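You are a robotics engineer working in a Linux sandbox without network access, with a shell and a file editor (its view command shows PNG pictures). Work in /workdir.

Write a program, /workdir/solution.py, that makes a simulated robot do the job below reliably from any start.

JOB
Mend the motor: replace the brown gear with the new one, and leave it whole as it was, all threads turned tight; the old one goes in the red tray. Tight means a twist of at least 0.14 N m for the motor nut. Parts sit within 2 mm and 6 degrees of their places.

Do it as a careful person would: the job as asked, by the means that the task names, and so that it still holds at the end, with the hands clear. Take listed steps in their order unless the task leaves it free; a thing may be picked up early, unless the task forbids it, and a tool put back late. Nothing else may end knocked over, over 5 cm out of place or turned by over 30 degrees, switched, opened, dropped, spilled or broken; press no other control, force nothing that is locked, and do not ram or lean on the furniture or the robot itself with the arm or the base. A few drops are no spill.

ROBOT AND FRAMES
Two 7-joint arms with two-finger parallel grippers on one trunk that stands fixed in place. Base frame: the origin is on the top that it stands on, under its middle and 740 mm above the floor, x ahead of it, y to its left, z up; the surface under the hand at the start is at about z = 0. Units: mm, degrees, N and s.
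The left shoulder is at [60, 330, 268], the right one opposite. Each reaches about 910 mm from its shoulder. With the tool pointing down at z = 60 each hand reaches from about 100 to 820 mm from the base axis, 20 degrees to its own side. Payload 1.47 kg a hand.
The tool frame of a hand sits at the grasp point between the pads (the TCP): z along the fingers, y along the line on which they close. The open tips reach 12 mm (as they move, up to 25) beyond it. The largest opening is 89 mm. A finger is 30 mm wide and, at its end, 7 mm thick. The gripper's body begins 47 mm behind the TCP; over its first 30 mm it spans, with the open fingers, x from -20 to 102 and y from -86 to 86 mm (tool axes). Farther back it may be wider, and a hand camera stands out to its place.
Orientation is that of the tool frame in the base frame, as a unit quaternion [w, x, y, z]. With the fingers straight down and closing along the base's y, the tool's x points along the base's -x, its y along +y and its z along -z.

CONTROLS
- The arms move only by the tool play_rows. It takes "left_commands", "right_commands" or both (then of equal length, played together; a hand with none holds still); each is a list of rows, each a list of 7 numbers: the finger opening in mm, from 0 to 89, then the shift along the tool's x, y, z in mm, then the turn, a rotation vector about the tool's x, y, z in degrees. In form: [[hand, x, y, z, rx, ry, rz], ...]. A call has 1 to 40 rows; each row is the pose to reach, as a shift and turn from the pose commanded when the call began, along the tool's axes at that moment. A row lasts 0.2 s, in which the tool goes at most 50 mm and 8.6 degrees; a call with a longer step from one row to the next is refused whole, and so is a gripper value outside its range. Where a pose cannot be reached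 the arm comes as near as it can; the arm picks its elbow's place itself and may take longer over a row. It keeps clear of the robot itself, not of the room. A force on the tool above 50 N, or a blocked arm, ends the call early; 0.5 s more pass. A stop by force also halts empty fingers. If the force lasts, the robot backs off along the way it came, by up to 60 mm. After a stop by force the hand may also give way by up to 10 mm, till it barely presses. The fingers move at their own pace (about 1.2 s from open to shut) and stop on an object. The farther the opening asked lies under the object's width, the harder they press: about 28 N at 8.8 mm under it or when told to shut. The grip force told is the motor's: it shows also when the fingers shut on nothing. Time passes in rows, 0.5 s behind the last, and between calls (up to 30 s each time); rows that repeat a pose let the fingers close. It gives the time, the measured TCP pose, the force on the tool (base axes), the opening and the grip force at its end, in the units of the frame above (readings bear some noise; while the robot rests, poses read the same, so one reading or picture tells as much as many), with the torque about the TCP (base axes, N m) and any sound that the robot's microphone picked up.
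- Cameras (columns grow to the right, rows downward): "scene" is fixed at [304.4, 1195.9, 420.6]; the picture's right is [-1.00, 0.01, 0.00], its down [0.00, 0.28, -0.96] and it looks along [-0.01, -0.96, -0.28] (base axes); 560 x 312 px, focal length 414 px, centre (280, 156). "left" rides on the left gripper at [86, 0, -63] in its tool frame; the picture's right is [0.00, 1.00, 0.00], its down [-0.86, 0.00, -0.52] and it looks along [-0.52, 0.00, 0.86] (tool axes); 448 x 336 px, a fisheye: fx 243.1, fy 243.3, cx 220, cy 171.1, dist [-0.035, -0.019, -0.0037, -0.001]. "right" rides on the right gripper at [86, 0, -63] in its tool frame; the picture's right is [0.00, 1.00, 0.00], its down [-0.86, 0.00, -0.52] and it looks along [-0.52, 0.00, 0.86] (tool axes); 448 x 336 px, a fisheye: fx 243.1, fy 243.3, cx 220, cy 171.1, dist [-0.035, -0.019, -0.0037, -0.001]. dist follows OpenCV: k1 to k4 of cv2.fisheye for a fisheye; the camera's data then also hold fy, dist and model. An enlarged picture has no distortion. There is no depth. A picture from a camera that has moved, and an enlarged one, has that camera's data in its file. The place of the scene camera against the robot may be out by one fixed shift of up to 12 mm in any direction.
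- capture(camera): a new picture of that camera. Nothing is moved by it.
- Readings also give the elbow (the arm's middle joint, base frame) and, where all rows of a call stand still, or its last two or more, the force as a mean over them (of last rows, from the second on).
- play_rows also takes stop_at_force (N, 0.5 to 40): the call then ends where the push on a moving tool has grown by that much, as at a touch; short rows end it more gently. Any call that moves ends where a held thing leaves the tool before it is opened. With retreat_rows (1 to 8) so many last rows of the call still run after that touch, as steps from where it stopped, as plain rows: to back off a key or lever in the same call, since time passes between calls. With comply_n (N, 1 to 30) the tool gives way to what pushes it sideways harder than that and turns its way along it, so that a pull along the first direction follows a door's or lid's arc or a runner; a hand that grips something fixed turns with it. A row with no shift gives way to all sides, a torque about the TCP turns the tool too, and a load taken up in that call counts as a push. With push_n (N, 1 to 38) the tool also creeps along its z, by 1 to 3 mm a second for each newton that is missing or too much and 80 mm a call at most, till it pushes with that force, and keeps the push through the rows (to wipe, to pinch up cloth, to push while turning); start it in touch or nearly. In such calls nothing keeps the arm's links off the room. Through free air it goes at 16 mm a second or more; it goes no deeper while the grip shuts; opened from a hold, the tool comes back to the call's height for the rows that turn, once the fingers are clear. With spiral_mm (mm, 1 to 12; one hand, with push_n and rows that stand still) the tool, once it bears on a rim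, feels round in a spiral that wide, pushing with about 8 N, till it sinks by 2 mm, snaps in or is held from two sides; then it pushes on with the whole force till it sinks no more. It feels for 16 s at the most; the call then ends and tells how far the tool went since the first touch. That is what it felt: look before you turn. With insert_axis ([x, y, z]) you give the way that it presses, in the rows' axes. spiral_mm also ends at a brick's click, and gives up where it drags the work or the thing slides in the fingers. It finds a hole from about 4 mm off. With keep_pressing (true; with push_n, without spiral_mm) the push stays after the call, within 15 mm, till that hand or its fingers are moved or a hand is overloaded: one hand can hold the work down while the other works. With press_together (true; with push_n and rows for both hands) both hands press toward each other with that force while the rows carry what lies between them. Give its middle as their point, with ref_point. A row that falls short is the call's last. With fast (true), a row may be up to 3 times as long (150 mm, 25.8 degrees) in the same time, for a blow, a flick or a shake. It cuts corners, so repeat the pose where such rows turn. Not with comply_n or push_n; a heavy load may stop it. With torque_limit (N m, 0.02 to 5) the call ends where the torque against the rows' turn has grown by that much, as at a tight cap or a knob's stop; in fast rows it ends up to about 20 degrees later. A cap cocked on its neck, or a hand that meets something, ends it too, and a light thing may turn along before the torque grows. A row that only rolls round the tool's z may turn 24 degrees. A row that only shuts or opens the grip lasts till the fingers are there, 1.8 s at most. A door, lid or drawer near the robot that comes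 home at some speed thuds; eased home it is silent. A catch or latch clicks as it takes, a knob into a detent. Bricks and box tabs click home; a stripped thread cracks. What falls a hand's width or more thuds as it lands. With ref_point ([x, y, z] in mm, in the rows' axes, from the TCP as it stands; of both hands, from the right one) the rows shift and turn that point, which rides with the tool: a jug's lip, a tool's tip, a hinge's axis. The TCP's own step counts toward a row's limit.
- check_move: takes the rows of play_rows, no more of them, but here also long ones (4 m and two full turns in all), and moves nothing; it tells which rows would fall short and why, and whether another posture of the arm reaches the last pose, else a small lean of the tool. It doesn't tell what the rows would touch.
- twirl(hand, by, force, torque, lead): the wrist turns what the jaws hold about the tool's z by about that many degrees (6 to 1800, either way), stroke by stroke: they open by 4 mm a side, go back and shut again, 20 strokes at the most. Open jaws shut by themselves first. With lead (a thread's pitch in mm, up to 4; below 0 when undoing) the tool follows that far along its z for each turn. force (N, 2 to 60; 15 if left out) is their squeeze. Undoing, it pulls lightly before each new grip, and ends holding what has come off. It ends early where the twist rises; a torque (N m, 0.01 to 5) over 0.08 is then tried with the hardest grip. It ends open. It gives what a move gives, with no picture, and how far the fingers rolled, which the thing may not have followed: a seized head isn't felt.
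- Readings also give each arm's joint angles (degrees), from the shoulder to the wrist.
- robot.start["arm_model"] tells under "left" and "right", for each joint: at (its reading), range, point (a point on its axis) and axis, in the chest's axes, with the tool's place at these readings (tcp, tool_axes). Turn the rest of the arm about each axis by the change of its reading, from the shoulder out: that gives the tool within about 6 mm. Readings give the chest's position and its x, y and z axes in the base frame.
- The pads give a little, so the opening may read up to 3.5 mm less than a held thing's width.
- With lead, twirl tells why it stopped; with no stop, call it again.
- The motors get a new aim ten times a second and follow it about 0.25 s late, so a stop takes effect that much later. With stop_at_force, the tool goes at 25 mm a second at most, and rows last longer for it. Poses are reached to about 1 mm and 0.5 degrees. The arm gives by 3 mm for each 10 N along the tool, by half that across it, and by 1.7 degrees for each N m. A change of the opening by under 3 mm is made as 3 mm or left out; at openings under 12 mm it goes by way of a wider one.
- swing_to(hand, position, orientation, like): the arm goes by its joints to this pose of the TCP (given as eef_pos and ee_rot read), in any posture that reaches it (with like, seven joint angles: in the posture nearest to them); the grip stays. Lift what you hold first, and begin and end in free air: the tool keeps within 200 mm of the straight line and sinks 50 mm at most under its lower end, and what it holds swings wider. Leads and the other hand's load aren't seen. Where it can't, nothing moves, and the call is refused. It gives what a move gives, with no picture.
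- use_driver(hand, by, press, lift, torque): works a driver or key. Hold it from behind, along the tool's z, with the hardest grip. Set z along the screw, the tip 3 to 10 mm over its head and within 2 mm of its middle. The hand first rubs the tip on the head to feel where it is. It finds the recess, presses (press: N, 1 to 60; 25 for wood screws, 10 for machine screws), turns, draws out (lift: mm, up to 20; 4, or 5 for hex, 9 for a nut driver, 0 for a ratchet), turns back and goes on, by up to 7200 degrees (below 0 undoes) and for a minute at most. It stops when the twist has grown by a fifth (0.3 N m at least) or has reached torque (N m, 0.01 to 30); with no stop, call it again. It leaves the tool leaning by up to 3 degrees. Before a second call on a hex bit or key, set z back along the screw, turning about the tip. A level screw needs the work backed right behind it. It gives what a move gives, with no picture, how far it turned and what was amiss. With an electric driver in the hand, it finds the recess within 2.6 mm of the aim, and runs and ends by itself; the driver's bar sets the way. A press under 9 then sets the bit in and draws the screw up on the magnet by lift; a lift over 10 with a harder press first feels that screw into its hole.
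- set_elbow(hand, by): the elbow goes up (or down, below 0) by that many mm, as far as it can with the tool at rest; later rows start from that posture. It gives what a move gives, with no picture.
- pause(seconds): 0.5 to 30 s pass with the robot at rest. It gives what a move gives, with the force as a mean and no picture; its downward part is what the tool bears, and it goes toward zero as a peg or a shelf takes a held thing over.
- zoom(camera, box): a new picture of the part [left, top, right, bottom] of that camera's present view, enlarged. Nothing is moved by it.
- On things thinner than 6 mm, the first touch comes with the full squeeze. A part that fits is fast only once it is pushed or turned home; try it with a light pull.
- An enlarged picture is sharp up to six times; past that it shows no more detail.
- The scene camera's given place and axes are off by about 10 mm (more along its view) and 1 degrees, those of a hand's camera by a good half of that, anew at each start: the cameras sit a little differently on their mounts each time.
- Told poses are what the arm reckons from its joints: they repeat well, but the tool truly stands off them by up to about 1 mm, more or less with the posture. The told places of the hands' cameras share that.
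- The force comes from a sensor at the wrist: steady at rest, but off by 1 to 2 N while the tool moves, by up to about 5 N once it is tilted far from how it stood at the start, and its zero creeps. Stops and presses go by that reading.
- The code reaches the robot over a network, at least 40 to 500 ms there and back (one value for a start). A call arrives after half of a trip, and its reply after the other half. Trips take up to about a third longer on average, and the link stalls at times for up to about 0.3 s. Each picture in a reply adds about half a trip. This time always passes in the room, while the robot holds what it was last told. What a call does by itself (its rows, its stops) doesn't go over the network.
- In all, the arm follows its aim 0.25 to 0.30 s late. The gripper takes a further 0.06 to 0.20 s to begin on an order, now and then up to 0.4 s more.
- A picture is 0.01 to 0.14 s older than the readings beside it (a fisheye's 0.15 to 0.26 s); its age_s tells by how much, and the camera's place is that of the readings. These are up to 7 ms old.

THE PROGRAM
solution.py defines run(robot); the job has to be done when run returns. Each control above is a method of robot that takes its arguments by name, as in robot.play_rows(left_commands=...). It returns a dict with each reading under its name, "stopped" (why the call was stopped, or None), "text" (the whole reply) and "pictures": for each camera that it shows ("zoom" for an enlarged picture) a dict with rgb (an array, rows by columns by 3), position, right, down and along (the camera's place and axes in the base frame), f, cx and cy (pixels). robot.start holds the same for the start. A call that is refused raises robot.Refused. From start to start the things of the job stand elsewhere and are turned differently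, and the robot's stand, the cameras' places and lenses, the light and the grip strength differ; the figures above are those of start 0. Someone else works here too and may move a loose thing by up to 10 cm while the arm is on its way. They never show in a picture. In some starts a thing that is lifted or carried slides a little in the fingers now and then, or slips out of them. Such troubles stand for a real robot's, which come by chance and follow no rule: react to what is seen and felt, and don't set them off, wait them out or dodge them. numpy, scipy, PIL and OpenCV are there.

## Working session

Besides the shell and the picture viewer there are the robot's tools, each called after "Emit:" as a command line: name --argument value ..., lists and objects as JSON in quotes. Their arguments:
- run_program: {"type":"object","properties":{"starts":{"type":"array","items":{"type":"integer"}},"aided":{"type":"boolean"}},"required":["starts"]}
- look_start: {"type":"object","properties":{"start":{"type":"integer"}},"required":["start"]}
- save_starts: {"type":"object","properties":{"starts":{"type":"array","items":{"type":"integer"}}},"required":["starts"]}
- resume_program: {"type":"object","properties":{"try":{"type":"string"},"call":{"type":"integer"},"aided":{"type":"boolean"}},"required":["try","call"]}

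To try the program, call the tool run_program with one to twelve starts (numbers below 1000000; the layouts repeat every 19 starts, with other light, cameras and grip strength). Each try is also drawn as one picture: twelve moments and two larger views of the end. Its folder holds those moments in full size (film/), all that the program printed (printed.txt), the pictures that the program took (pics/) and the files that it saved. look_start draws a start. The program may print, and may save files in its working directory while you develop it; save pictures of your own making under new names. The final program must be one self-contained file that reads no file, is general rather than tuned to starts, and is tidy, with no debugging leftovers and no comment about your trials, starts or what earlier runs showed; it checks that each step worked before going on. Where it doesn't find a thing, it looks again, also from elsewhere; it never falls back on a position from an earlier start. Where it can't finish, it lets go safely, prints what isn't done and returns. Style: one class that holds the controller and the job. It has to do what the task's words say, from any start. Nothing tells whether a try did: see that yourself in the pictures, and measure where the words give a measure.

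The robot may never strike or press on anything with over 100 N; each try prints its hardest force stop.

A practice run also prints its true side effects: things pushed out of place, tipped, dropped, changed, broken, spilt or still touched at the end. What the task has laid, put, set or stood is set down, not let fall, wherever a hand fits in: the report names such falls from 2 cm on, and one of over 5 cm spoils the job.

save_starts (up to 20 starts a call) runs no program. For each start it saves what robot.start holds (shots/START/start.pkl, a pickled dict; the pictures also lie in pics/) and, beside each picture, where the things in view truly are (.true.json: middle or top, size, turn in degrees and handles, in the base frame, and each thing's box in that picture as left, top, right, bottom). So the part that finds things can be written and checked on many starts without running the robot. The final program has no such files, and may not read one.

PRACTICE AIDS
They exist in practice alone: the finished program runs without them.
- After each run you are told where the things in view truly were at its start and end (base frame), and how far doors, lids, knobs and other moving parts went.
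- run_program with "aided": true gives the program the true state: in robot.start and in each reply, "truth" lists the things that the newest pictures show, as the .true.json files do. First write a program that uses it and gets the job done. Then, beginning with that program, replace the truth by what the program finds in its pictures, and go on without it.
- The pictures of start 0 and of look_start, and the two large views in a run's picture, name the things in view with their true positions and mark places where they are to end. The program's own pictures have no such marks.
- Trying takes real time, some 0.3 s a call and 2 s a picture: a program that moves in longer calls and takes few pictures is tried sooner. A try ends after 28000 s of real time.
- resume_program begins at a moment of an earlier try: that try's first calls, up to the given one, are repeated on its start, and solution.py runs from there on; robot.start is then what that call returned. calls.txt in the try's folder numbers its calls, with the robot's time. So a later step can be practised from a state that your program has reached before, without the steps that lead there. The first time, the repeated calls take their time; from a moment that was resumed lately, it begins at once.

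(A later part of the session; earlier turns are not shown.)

View /tmp/m.png

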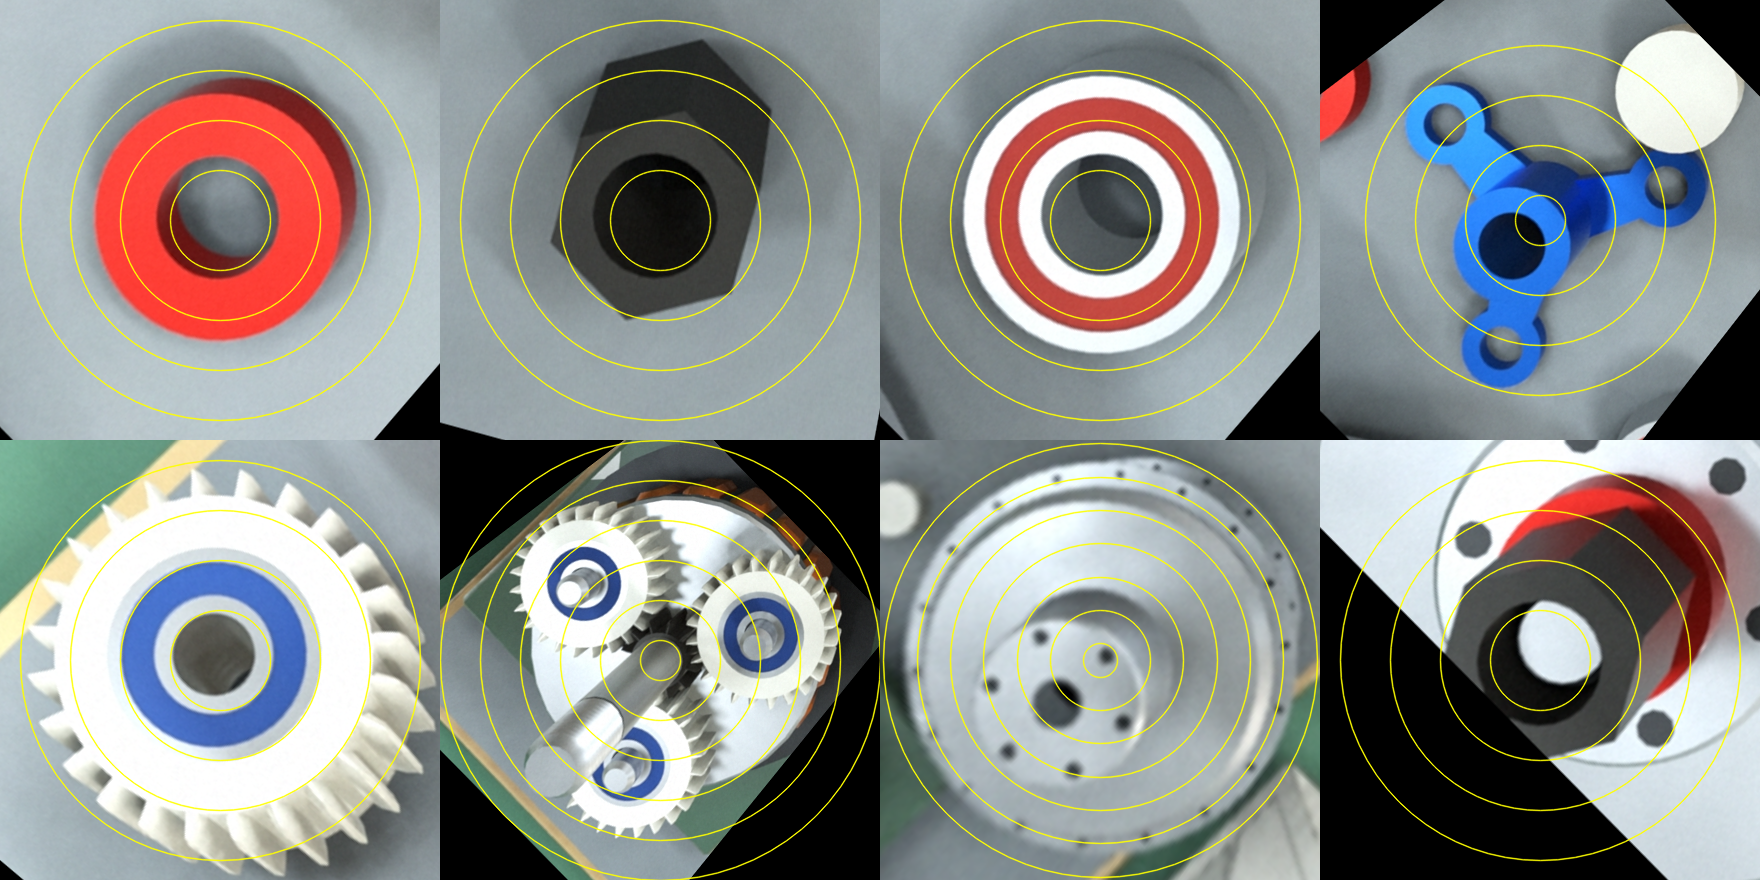

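```bash
cd /workdir; ls; ls dev runs; cat dev/base.py; cat dev/vis.py; cat dev/cal0.py; nproc
```

```text
dev
pics
runs
shots
solution.py
start0
dev:
base.py
cal0.py
e1.py
e10.py
e2.py
e3.py
e4.py
e5.py
e6.py
e7.py
e8.py
e9.py
geo0.py
mont.py
mount0.npy
pr.sh
vis.py

runs:
002_start0
003_start0
004_start0
005_start0
006_start0
007_start0
008_start0
009_start0
010_start0
011_start0
012_start0
013_start0
014_start0
015_start0
import numpy as np, cv2, pickle, time
from scipy.spatial.transform import Rotation as Rot

def quat_to_R(q):
    return Rot.from_quat([q[1], q[2], q[3], q[0]]).as_matrix()
def R_to_quat(R):
    x, y, z, w = Rot.from_matrix(R).as_quat()
    return [float(w), float(x), float(y), float(z)]
def down(yaw, pitch=0.0):
    """tool down; yaw 0: tool x along -x"""
    R0 = np.diag([-1.0, 1.0, -1.0])
    return Rot.from_euler('z', yaw, degrees=True).as_matrix() @ R0 @ Rot.from_euler('y', pitch, degrees=True).as_matrix()

class Arm:
    def __init__(s, robot, hand='left'):
        s.r = robot; s.h = hand; s.last = robot.start
        s.p = np.array(s.last[hand + '_eef_pos'], float); s.R = quat_to_R(s.last[hand + '_ee_rot'])
        s.grip = s.last[hand + '_gripper_width']
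        s.n = 0
    def sync(s):
        s.p = np.array(s.last[s.h + '_eef_pos'], float); s.R = quat_to_R(s.last[s.h + '_ee_rot'])
    def rows(s, p, R, grip, step, ang):
        dp = s.R.T @ (np.array(p, float) - s.p)
        rv = Rot.from_matrix(s.R.T @ R).as_rotvec(degrees=True)
        n = max(1, int(np.ceil(max(np.linalg.norm(dp) / step, np.linalg.norm(rv) / ang))))
        return [[float(grip)] + [float(v) for v in dp * (i + 1) / n] + [float(v) for v in rv * (i + 1) / n] for i in range(n)]
    def show(s, tag=''):
        l = s.last; h = s.h
        print(f"{tag} t={l['t']} p={l[h+'_eef_pos']} q={l[h+'_ee_rot']} F={l[h+'_wrist_force']} M={l[h+'_moment']} w={l[h+'_gripper_width']} g={l[h+'_grip_force']} j={l[h+'_joint angles']} stop={l['stopped']}")
    def go(s, p=None, R=None, grip=None, step=30, ang=8, hold=1, tag='', **kw):
        p = s.p if p is None else np.array(p, float); R = s.R if R is None else R
        grip = s.grip if grip is None else grip
        rows = s.rows(p, R, grip, step, ang)
        assert len(rows) + hold <= 40, len(rows)
        rows += [rows[-1]] * hold
        s.last = s.r.play_rows(**{s.h + '_commands': rows}, **kw)
        s.grip = grip
        if s.last['stopped'] or 'push_n' in kw: s.sync()
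        else: s.p, s.R = p, R
        s.show(tag)
        if not s.last['stopped'] and 'push_n' not in kw:
            assert np.linalg.norm(np.array(s.last[s.h + '_eef_pos']) - s.p) < 16, s.last['text']
        return s.last
    def save(s, rep, name):
        pickle.dump(rep, open(name + '.pkl', 'wb'))

def tip(w):
    return float(np.interp(w, [0, 10, 19, 25, 30, 38, 45, 55, 70, 89], [24.7, 25.2, 25.3, 25.3, 25.0, 24.5, 23.8, 22.3, 18.9, 12.5]))
def truth(rep, names=None):
    t = rep.get('truth')
    if t is None: return
    t = t if isinstance(t, list) else t.get('things', t)
    for o in t:
        if 'centre' in o and o['name'] not in ('hub motor leaflet', 'motor parts board', 'red tray'):
            print('    ', {k: v for k, v in o.items() if k != 'box'})
def brief(rep):
    print('   | ' + ' | '.join(l for l in rep['text'].split('\n') if not l.startswith(('right_', 'chest', 'left_', 't:'))))
def things(rep):
    t = rep.get('truth')
    t = t if isinstance(t, list) else t.get('things', t)
    return {o['name']: o for o in t if 'centre' in o}
def B(u, v, z=None, c=(373.2, 362.0)):
    s = 0.70711
    p = [c[0] - s * u + s * v, c[1] - s * u - s * v]
    return np.array(p + ([z] if z is not None else []))
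def zoom_at(a, P, half=40):
    """zoom about base point P"""
    q = a.R.T @ (np.array(P, float) - a.p) - np.array([86, 0, -63.0])
    x, y, z = q[1], -0.856 * q[0] - 0.517 * q[2], -0.517 * q[0] + 0.856 * q[2]
    r = np.hypot(x, y); th = np.arctan2(r, z); d = th * (1 - 0.035 * th ** 2 - 0.019 * th ** 4)
    u, v = 220 + 243.1 * d * x / r, 171.1 + 243.1 * d * y / r
    u = np.clip(u, half, 448 - half); v = np.clip(v, half * .75, 336 - half * .75)
    return a.r.zoom(camera='left', box=[float(u - half), float(v - half * .75), float(u + half), float(v + half * .75)])
def settle(a, xy, n=3):
    for k in range(n):
        e = np.array(xy) - np.array(a.last['left_eef_pos'][:2])
        if np.hypot(*e) < 0.2: break
        a.go(a.p + [e[0], e[1], 0], hold=0, tag='settle')
def pick(a, xy, ztip, w, opening, R=None, lift=200, slow=20):
    a.go([xy[0], xy[1], max(a.p[2], ztip + 70)], R, grip=opening, step=45, hold=0)
    a.go([xy[0], xy[1], ztip + tip(w) + 12], step=25, hold=0)

    a.go([xy[0], xy[1], ztip + tip(w)], step=4, stop_at_force=5, tag='down', hold=0)
    a.go(grip=0, hold=0, tag='shut')
    a.go(a.p + [0, 0, 3], step=1, tag='lift3', hold=0)
    a.go(a.p + [0, 0, slow], step=4, tag='lift', hold=0)
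    a.go([xy[0], xy[1], lift], step=15, tag='lift', hold=0)
def place(a, xy, z, opening, R=None):
    a.go([xy[0], xy[1], a.p[2]], R, step=40, hold=0)
    a.go([xy[0], xy[1], z + 6], step=25, hold=0)
    a.go([xy[0], xy[1], z - 3], step=1.5, stop_at_force=3, tag='set', hold=0)
    a.go(grip=opening, hold=0, tag='open')
    a.go(a.p + [0, 0, 60], step=20, hold=0)
def snap(a, *pts, half=40):
    c = a.r.capture(camera='left')
    for P in pts: zoom_at(a, P, half)
    return c
def wring(a, turn, dz, grip=0.0, per=15, **kw):
    n = int(np.ceil(abs(turn) / per))
    rows = [[grip, 0, 0, -dz * (i + 1) / n, 0, 0, -turn * (i + 1) / n] for i in range(n)]
    a.last = a.r.play_rows(left_commands=rows, **kw)
    a.p = a.p + [0, 0, dz]; a.R = Rot.from_euler('z', turn, degrees=True).as_matrix() @ a.R
    if a.last['stopped']: a.sync()
    a.show(f'wring{turn}')
import json, numpy as np, cv2
from PIL import Image
from scipy.spatial.transform import Rotation as Rot
def load(path):
    path = path[:-4] if path.endswith('.png') else path
    d = json.load(open(path + '.json')); d['rgb'] = np.array(Image.open(path + '.png').convert('RGB'))
    for k in ('position', 'right', 'down', 'along'): d[k] = np.array(d[k])
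    return d
def axes(p):
    A = np.array([p['right'], p['down'], p['along']]).T
    u, _, vt = np.linalg.svd(A); return u @ vt
def proj(p, P, mount=np.zeros(6)):
    A = axes(p); q = (np.asarray(P, float) - p['position']) @ A - mount[:3]
    q = q @ Rot.from_rotvec(mount[3:]).as_matrix()
    if p.get('model') == 'fisheye':
        r = np.hypot(q[..., 0], q[..., 1]) + 1e-9; th = np.arctan2(r, q[..., 2]); k = p['dist']
        d = th * (1 + k[0] * th**2 + k[1] * th**4 + k[2] * th**6 + k[3] * th**8) / r
        return np.stack([p['cx'] + p['f'] * d * q[..., 0], p['cy'] + p['fy'] * d * q[..., 1]], -1)
    return np.stack([p['cx'] + p['f'] * q[..., 0] / q[..., 2], p['cy'] + p['f'] * q[..., 1] / q[..., 2]], -1)
def top(p, c, half, res, mount=np.zeros(6)):
    g = np.arange(-half, half + res / 2, res); X, Y = np.meshgrid(c[0] + g, c[1] - g)
    uv = proj(p, np.stack([X, Y, np.full_like(X, c[2])], -1), mount).astype(np.float32)
    return cv2.remap(p['rgb'], uv[..., 0] - .5, uv[..., 1] - .5, cv2.INTER_LINEAR)
def dots(p, amin=60):
    g = cv2.GaussianBlur(p['rgb'].astype(np.float32).max(2), (0, 0), 1)
    bg = cv2.morphologyEx(g, cv2.MORPH_CLOSE, np.ones((51, 51), np.uint8))
    n, lab, st, cen = cv2.connectedComponentsWithStats((g < 0.62 * bg).astype(np.uint8))
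    return [(cen[i] + .5, st[i, 4]) for i in range(1, n) if amin < st[i, 4] < 1400 and st[i, 4] > 0.7 * st[i, 2] * st[i, 3]]
import sys; sys.path.insert(0, 'dev')
from vis import *
from scipy.optimize import least_squares
pics = [load(f'runs/008_start0/pics/{n}_zoom') for n in (121, 124, 127, 131, 134)]
obs = []
for p in pics:
    d = sorted(dots(p), key=lambda t: -t[1])[:6]
    a = np.radians(-135 + 60 * np.arange(6)); P = np.c_[383.3 + 17 * np.cos(a), 323.2 + 17 * np.sin(a), np.full(6, 90)]
    uv = proj(p, P); D = np.array([x[0] for x in d]); uv += D.mean(0) - uv.mean(0)
    obs.append(D[[np.argmin(np.linalg.norm(D - u, axis=1)) for u in uv]])
def res(x, fixz):
    a = x[9] + np.radians(60 * np.arange(6)); P = np.c_[x[6] + x[10] * np.cos(a), x[7] + x[10] * np.sin(a), np.full(6, 90 if fixz else x[8])]
    return np.concatenate([(proj(p, P, x[:6]) - o).ravel() for p, o in zip(pics, obs)])
for fixz in (0, 1):
    r = least_squares(res, [0] * 6 + [383.3, 323.2, 90, np.radians(-135), 17], args=(fixz,), x_scale=[1] * 3 + [.01] * 3 + [1, 1, 1, .01, 1])
    print(np.round(r.x[:3], 2), np.round(np.degrees(r.x[3:6]), 3), np.round(r.x[6:9], 2), np.degrees(r.x[9]), r.x[10], 'rms px', r.fun.std())
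    print(np.round(r.fun.reshape(5, 6, 2).mean(1), 2).tolist())
np.save('dev/mount0.npy', r.x[:6])
2
```

```bash
cd /workdir; for i in 6 7 8 9 10; do echo "=== e$i"; cat dev/e$i.py; done; cat dev/mont.py dev/pr.sh
```

```text
=== e6
def look(robot):
    c = robot.zoom(camera='scene', box=[290, 160, 335, 205]); t = things(c)
    print('   >', [(n, t[n]['centre'], t[n]['yaw'], t[n]['tilt']) for n in ('axle bearing', 'motor core') if n in t])
def run(robot):
    a = Arm(robot); a.grip = 0
    def null(n=3):
        for k in range(n):
            F = np.array(a.last['left_wrist_force'])
            if np.hypot(*F[:2]) < 0.8: break
            a.go(a.p + [0.17 * F[0], 0.17 * F[1], 0], hold=1, tag='null')
    null()
    for k in range(2):
        a.go(a.p + [0, 0, 2], hold=1, tag=f'lift{k}'); null()
    look(robot)
    for yaw in (-130, -120, -140):
        a.go(None, down(yaw), ang=3, hold=1, tag='twist', torque_limit=0.35)
    look(robot)
    for k in range(4):
        a.go(a.p + [0, 0, 1.5], hold=1, tag=f'lift{k}'); null()
    look(robot)
=== e7
def run(robot):
    a = Arm(robot); a.grip = 0
    M = np.array([226.9, 261.1]); S = np.array([383.3, 323.2])
    for k in range(4):
        wring(a, -100, 5.5, per=20); wring(a, 100, 5.5, per=20)
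    assert a.last['left_wrist_force'][2] > -4
    a.go([M[0], M[1], 185], step=8, hold=0, tag='lift')
    truth(snap(a, a.p - [0, 0, 21], [M[0], M[1], 110], half=45))
    place(a, B(-70, 50), 12.6 + tip(28), 40)
    snap(a, B(-70, 50, 20))
    a.go(a.p + [0, 0, 100], hold=0)
    pick(a, M, 91.5, 22, 32, lift=190)
    truth(snap(a, a.p - [0, 0, 25], half=80))
    snap(a, [M[0], M[1], 95], half=55)
    place(a, B(-85, -5), 12 + 4.5 + tip(22), 34)
    snap(a, B(-85, -5, 20), half=60)
    a.go(a.p + [0, 0, 100], hold=0)
    G = M + 27 * np.array([-0.7071, 0.7071])
    a.go([G[0], G[1], 190], down(-225), ang=8.5, hold=0)
    truth(snap(a, [M[0], M[1], 90], half=55))
    pick(a, G, 77, 37, 48, lift=180)
    truth(snap(a, a.p - [0, 0, 19], [G[0], G[1], 85], half=55))
    a.go([504, 549, 180], step=45, hold=0)
    place(a, [504, 549], 18 + tip(37), 48)
    snap(a, [504, 549, 20], half=90)
    a.go([415.9, 496.4, 110], hold=0)
    snap(a, [415.9, 496.4, 32], half=45)
    pick(a, [415.9, 496.4], 22, 37, 50, lift=180)
    truth(snap(a, a.p - [0, 0, 19], half=55))
    a.go([G[0], G[1], 180], step=40, hold=0)
    a.go([G[0], G[1], 128], step=15, hold=0)
    snap(a, [G[0], G[1], 95], half=60)
=== e8
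def probe(a, xy, ztop, zlow, tag, f=8):
    a.go([xy[0], xy[1], ztop], hold=0, tag=tag + ' above')
    x = a.p.copy(); R = a.R
    a.go([xy[0], xy[1], zlow], step=2, hold=0, stop_at_force=f, tag=tag)
    a.p = np.array([x[0], x[1], a.p[2]]); a.R = R
def run(robot):
    a = Arm(robot); a.grip = 0; a.R = down(-225)
    M = np.array([226.2, 261.6]); G = M + 27 * np.array([-0.7071, 0.7071])
    a.go(None, down(-225 + 7.5), hold=0)
    probe(a, G, 121, 98, 'gear half tooth'); truth(snap(a, [G[0], G[1], 85], half=55))
    a.go([a.p[0], a.p[1], 122], step=6, hold=0); a.go(None, down(-225), hold=0)
    for d in ([1.2, 0], [0, 2.0]):
        probe(a, G + d, 122, 98, f'gear off {d}'); a.go([a.p[0], a.p[1], 122], step=6, hold=0)
    probe(a, G, 122, 98, 'gear')
    a.go(grip=46, hold=0); a.go([G[0], G[1], 180], step=15, hold=0)
    a.go([M[0], M[1], 190], down(-135), ang=8.5, hold=0)
    a.last = robot.swing_to(hand='left', position=[M[0], M[1], 190.0], orientation=R_to_quat(down(-135)), like=[-6, -70, 22, 166, 21, 84, 44]); a.show('swing'); brief(a.last)
    truth(snap(a, [M[0], M[1], 95], half=55))
    pick(a, [429.4, 426.9], 16.5, 22, 32, lift=180)
    a.go([M[0], M[1], 180], step=40, hold=0)
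    snap(a, a.p - [0, 0, 25], half=80)
    a.go(None, down(-135 + 3), hold=0)
    probe(a, M, 170, 113, 'ret 3deg'); snap(a, [M[0], M[1], 90], half=80)
    a.go([a.p[0], a.p[1], 126], step=6, hold=0); a.go(None, down(-135), hold=0)
    probe(a, M, 126, 113, 'ret')
    a.go(grip=32, hold=0); a.go([M[0], M[1], 185], step=15, hold=0)
    truth(snap(a, [M[0], M[1], 100], half=55))
    pick(a, [458.6, 375.9], 12.7, 28, 40, lift=180)
    a.go([M[0], M[1], 180], step=40, hold=0)
    probe(a, M, 166, 150, 'bearing')
    for k in range(4):
        if a.p[2] < 127: break
        wring(a, -100, -5, per=20); wring(a, 100, -5, per=20)
        if a.last['left_wrist_force'][2] > 20: break
    truth(snap(a, [M[0], M[1], 105], half=55))
    probe(a, M, a.p[2], a.p[2] - 6, 'bearing home', 15)
    a.go(a.p + [0, 0, 4], hold=0)
    a.go(grip=40, hold=0); a.go([M[0], M[1], 190], step=15, hold=0)
    truth(snap(a, [M[0], M[1], 105], half=55))
=== e9
def probe(a, xy, ztop, zlow, tag, f=8):
    a.go([xy[0], xy[1], ztop], hold=0, step=20, tag=tag + ' above')
    x = a.p.copy(); R = a.R
    a.go([xy[0], xy[1], zlow], step=4, hold=0, stop_at_force=f, tag=tag)
    a.p = np.array([x[0], x[1], a.p[2]]); a.R = R
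def tr(c, *names):
    t = things(c); print('   >', [(n, t[n]['centre'], t[n]['yaw'], t[n]['tilt'], t[n]['foot_top_z']) for n in names if n in t])
def run(robot):
    a = Arm(robot); a.R = down(-135)
    M = np.array([227.0, 261.2])
    a.go([M[0], M[1], 170], grip=15, hold=0)
    probe(a, M, 142, 120, 'press', 35)
    a.go([M[0], M[1], 200], step=15, hold=0)
    tr(snap(a, [M[0], M[1], 105], half=55), 'axle bearing', 'motor core')
    pick(a, [383.3, 323.2], 74, 44, 60, lift=235)
    a.go([M[0], M[1], 235], hold=0)
    snap(a, a.p - [0, 0, 10], half=70)
    probe(a, M, 170, 120, 'shell', 10)
    a.go(grip=60, hold=0); a.go([M[0], M[1], 190], step=15, hold=0)
    tr(snap(a, [M[0], M[1], 122], half=55), 'motor shell', 'motor core')
    pick(a, [380.3, 453.8], 12.8, 25, 40, lift=175)
    a.go([M[0], M[1], 175], hold=0, step=40)
    snap(a, a.p - [0, 0, 23], half=45)
    probe(a, M, 167, 140, 'washer')
    a.go(grip=36, hold=0); a.go([M[0], M[1], 190], step=15, hold=0)
    tr(snap(a, [M[0], M[1], 125], half=45), 'red axle washer', 'motor core')
    a.go([344.7, 418.6, 190], down(-105), hold=0, step=40)
    pick(a, [344.7, 418.6], 13.8, 19, 34, lift=175)
    a.go([M[0], M[1], 175], hold=0, step=40)
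    snap(a, a.p - [0, 0, 23], half=45)
    probe(a, M, 169, 155, 'nut', 4)
    a.go(a.p - [0, 0, 1], hold=0, grip=12, tag='push')
    for k in range(16):
        wring(a, -180, -0.625, grip=12, per=22.5, torque_limit=0.1)
        if k % 3 == 0 or a.last['stopped']: tr(snap(a), 'motor nut', 'motor core')
        if a.last['stopped']: break
        a.go(grip=28, hold=0); wring(a, 180, 0, grip=28, per=22.5); a.go(grip=12, hold=0)
=== e10
def tr(c, *names):
    t = things(c); print('   >', [(n, t[n]['centre'], t[n]['yaw'], t[n]['tilt'], t[n]['foot_top_z']) for n in names if n in t])
def run(robot):
    a = Arm(robot); a.grip = 0
    a.go(grip=28, hold=0); wring(a, 120, 0, grip=28, per=22.5); a.go(grip=0, hold=1)
    for k in range(12):
        wring(a, -4, 0, per=2); a.last = robot.pause(seconds=0.5); a.show('rest'); brief(a.last)
        if k % 3 == 2: tr(snap(a), 'motor nut', 'motor core', 'motor shell')
import sys
from PIL import Image, ImageDraw
def mont(files, out, n=3, scale=1.0):
    ims=[Image.open(f).convert('RGB') for f in files]
    ims=[i.resize((int(i.width*scale),int(i.height*scale)),Image.LANCZOS) for i in ims]
    w=max(i.width for i in ims); h=max(i.height for i in ims)
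    n=min(n,len(ims))
    im=Image.new('RGB',(w*n,h*((len(ims)+n-1)//n)))
    for k,i in enumerate(ims):
        ImageDraw.Draw(i).text((3,3),'/'.join(files[k].split('/')[-3::2]),fill=(255,255,0))
        im.paste(i,((k%n)*w,(k//n)*h))
    im.save(out)
if __name__=='__main__':
    mont(sys.argv[4:], sys.argv[1], int(sys.argv[2]), float(sys.argv[3]))
#!/bin/bash
# compact view of printed.txt
grep -v "^     {" runs/$1*/printed.txt | sed -e 's/ j=\[[^]]*\]//' -e 's/ stop=None//' | cut -c1-${2:-170}
```

View /workdir/start0/pics/000_left.png

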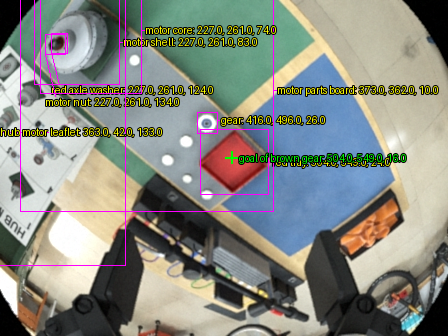

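```bash
cd /workdir; for r in 002 003 004 005 006 008 012 013 014 015; do echo $r: $(ls runs/${r}_start0/pics/*.png | xargs -n1 basename | sed 's/.png//' | tr '\n' ' '); done; python3 dev/mont.py /tmp/m.png 4 1.0 $(for i in 0 1 2 3 4 5 6 7 8 9 10 11; do echo shots/$i/pics/000_left.png; done); ls shots/0 shots/0/pics; cat shots/0/pics/000_left.true.json | head -c 3000
```

```text
002: 000_left 000_right 000_scene 001_zoom 002_zoom 003_zoom 007_left 008_zoom
003: 000_left 000_right 000_scene 003_zoom 004_zoom 005_zoom 007_zoom 008_zoom 009_zoom 010_zoom 011_zoom 012_zoom
004: 000_left 000_right 000_scene 002_left 009_left 028_left 043_left 053_left 057_left 058_zoom 060_left 061_zoom
005: 000_left 000_right 000_scene 005_left 008_left 009_zoom 012_left 013_zoom 016_left 017_zoom 020_left 021_zoom
006: 000_left 000_right 000_scene 062_left 063_zoom 070_left 071_zoom 082_left 083_zoom 084_zoom 091_left 092_zoom 102_left 103_zoom 104_zoom 111_left 115_left 116_zoom 117_zoom
008: 119_zoom 121_zoom 122_left 124_zoom 125_left 127_zoom 128_left 131_zoom 132_left 134_zoom 135_left
012: 158_left 159_zoom 160_zoom 167_left 168_zoom 178_left 179_zoom 180_left 181_zoom 188_left 189_zoom 192_left 193_zoom 202_left 203_zoom 204_zoom 212_left 213_zoom 215_left 216_zoom 225_left 226_zoom 229_left 230_zoom
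013: 231_zoom 235_left 236_zoom 252_left 253_zoom 263_left 264_zoom 269_left 270_zoom 277_left 278_zoom 299_left 300_zoom 306_left 307_zoom
014: 309_zoom 314_left 315_zoom 325_left 326_zoom 331_left 332_zoom 342_left 343_zoom 348_left 349_zoom 360_left 361_zoom 366_left 380_left 394_left 408_left 417_left
015: 419_left 429_left 437_left 444_left 451_left
shots/0:
pics
start.pkl

shots/0/pics:
000_left.json
000_left.png
000_left.true.json
000_right.json
000_right.png
000_right.true.json
000_scene.json
000_scene.png
000_scene.true.json
{"time_s": 0.0, "things": [{"name": "gear", "centre": [416.0, 496.0, 26.0], "size": [38.0, 38.0, 12.0], "yaw": -135.0, "tilt": 0, "foot_top_z": [20.0, 32.0], "box": [197, 112, 217, 133]}, {"name": "motor shell", "centre": [227.0, 261.0, 83.0], "size": [120.0, 117.0, 78.0], "yaw": -135.0, "tilt": 0, "foot_top_z": [44.0, 122.0], "box": [34, -5, 119, 84]}, {"name": "red axle washer", "centre": [227.0, 261.0, 124.0], "size": [25.0, 25.0, 5.0], "yaw": -135.0, "tilt": 0, "foot_top_z": [122.0, 127.0], "box": [51, 33, 67, 53]}, {"name": "motor nut", "centre": [227.0, 261.0, 134.0], "size": [19.0, 22.0, 15.0], "yaw": -135.0, "tilt": 0, "foot_top_z": [127.0, 142.0], "box": [45, 34, 65, 54]}, {"name": "red tray", "top": [504.0, 549.0, 16.0], "size": [92.0, 92.0], "yaw": -135.0}, {"name": "hub motor leaflet", "centre": [363.0, 42.0, 133.0], "size": [420.0, 193.0, 265.0], "yaw": -134.0, "tilt": 0, "foot_top_z": [0.0, 265.0], "box": [-28, -4, 125, 265]}, {"name": "red tray", "centre": [504.0, 549.0, 24.0], "size": [100.0, 100.0, 24.0], "yaw": -135.0, "tilt": 0, "foot_top_z": [12.0, 36.0], "box": [200, 129, 268, 194]}, {"name": "motor parts board", "centre": [373.0, 362.0, 10.0], "size": [580.0, 200.0, 20.0], "yaw": -135.0, "tilt": 0, "foot_top_z": [0.0, 20.0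], "box": [20, -35, 273, 211]}, {"name": "motor core", "centre": [227.0, 261.0, 74.0], "size": [140.0, 124.0, 124.0], "yaw": -135.0, "tilt": 0, "foot_top_z": [12.0, 137.0], "box": [40, -16, 141, 93]}]}
```

View /tmp/m.png

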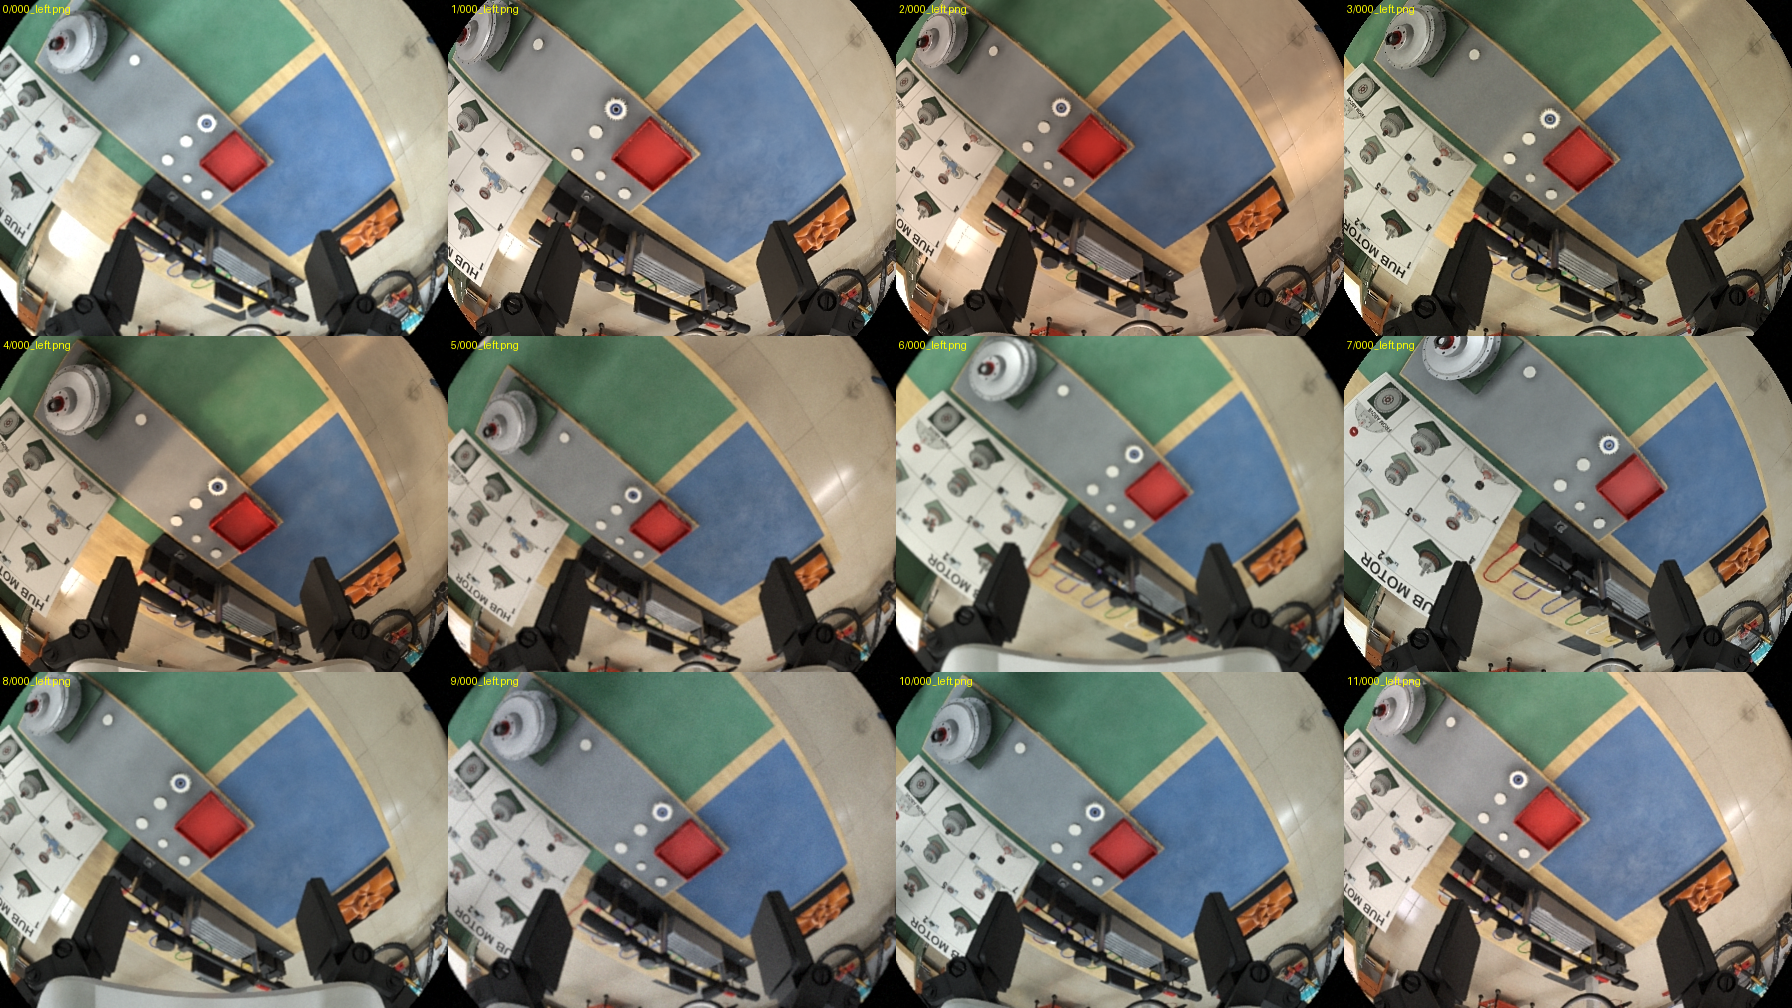

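```bash
cd /workdir; python3 dev/mont.py /tmp/m1.png 4 1.0 $(ls runs/006_start0/pics/*.png | grep -v 000_ | head -16); python3 dev/mont.py /tmp/m2.png 4 1.0 $(ls runs/012_start0/pics/*.png | grep -v 000_ | head -16);  python3 dev/mont.py /tmp/m3.png 4 1.0 $(ls runs/012_start0/pics/*.png | grep -v 000_ | tail -7) $(ls runs/013_start0/pics/*.png | grep zoom) ; python3 dev/mont.py /tmp/m4.png 4 1.0 $(ls runs/014_start0/pics/*.png | head -16)
```

```text
(no output)
```

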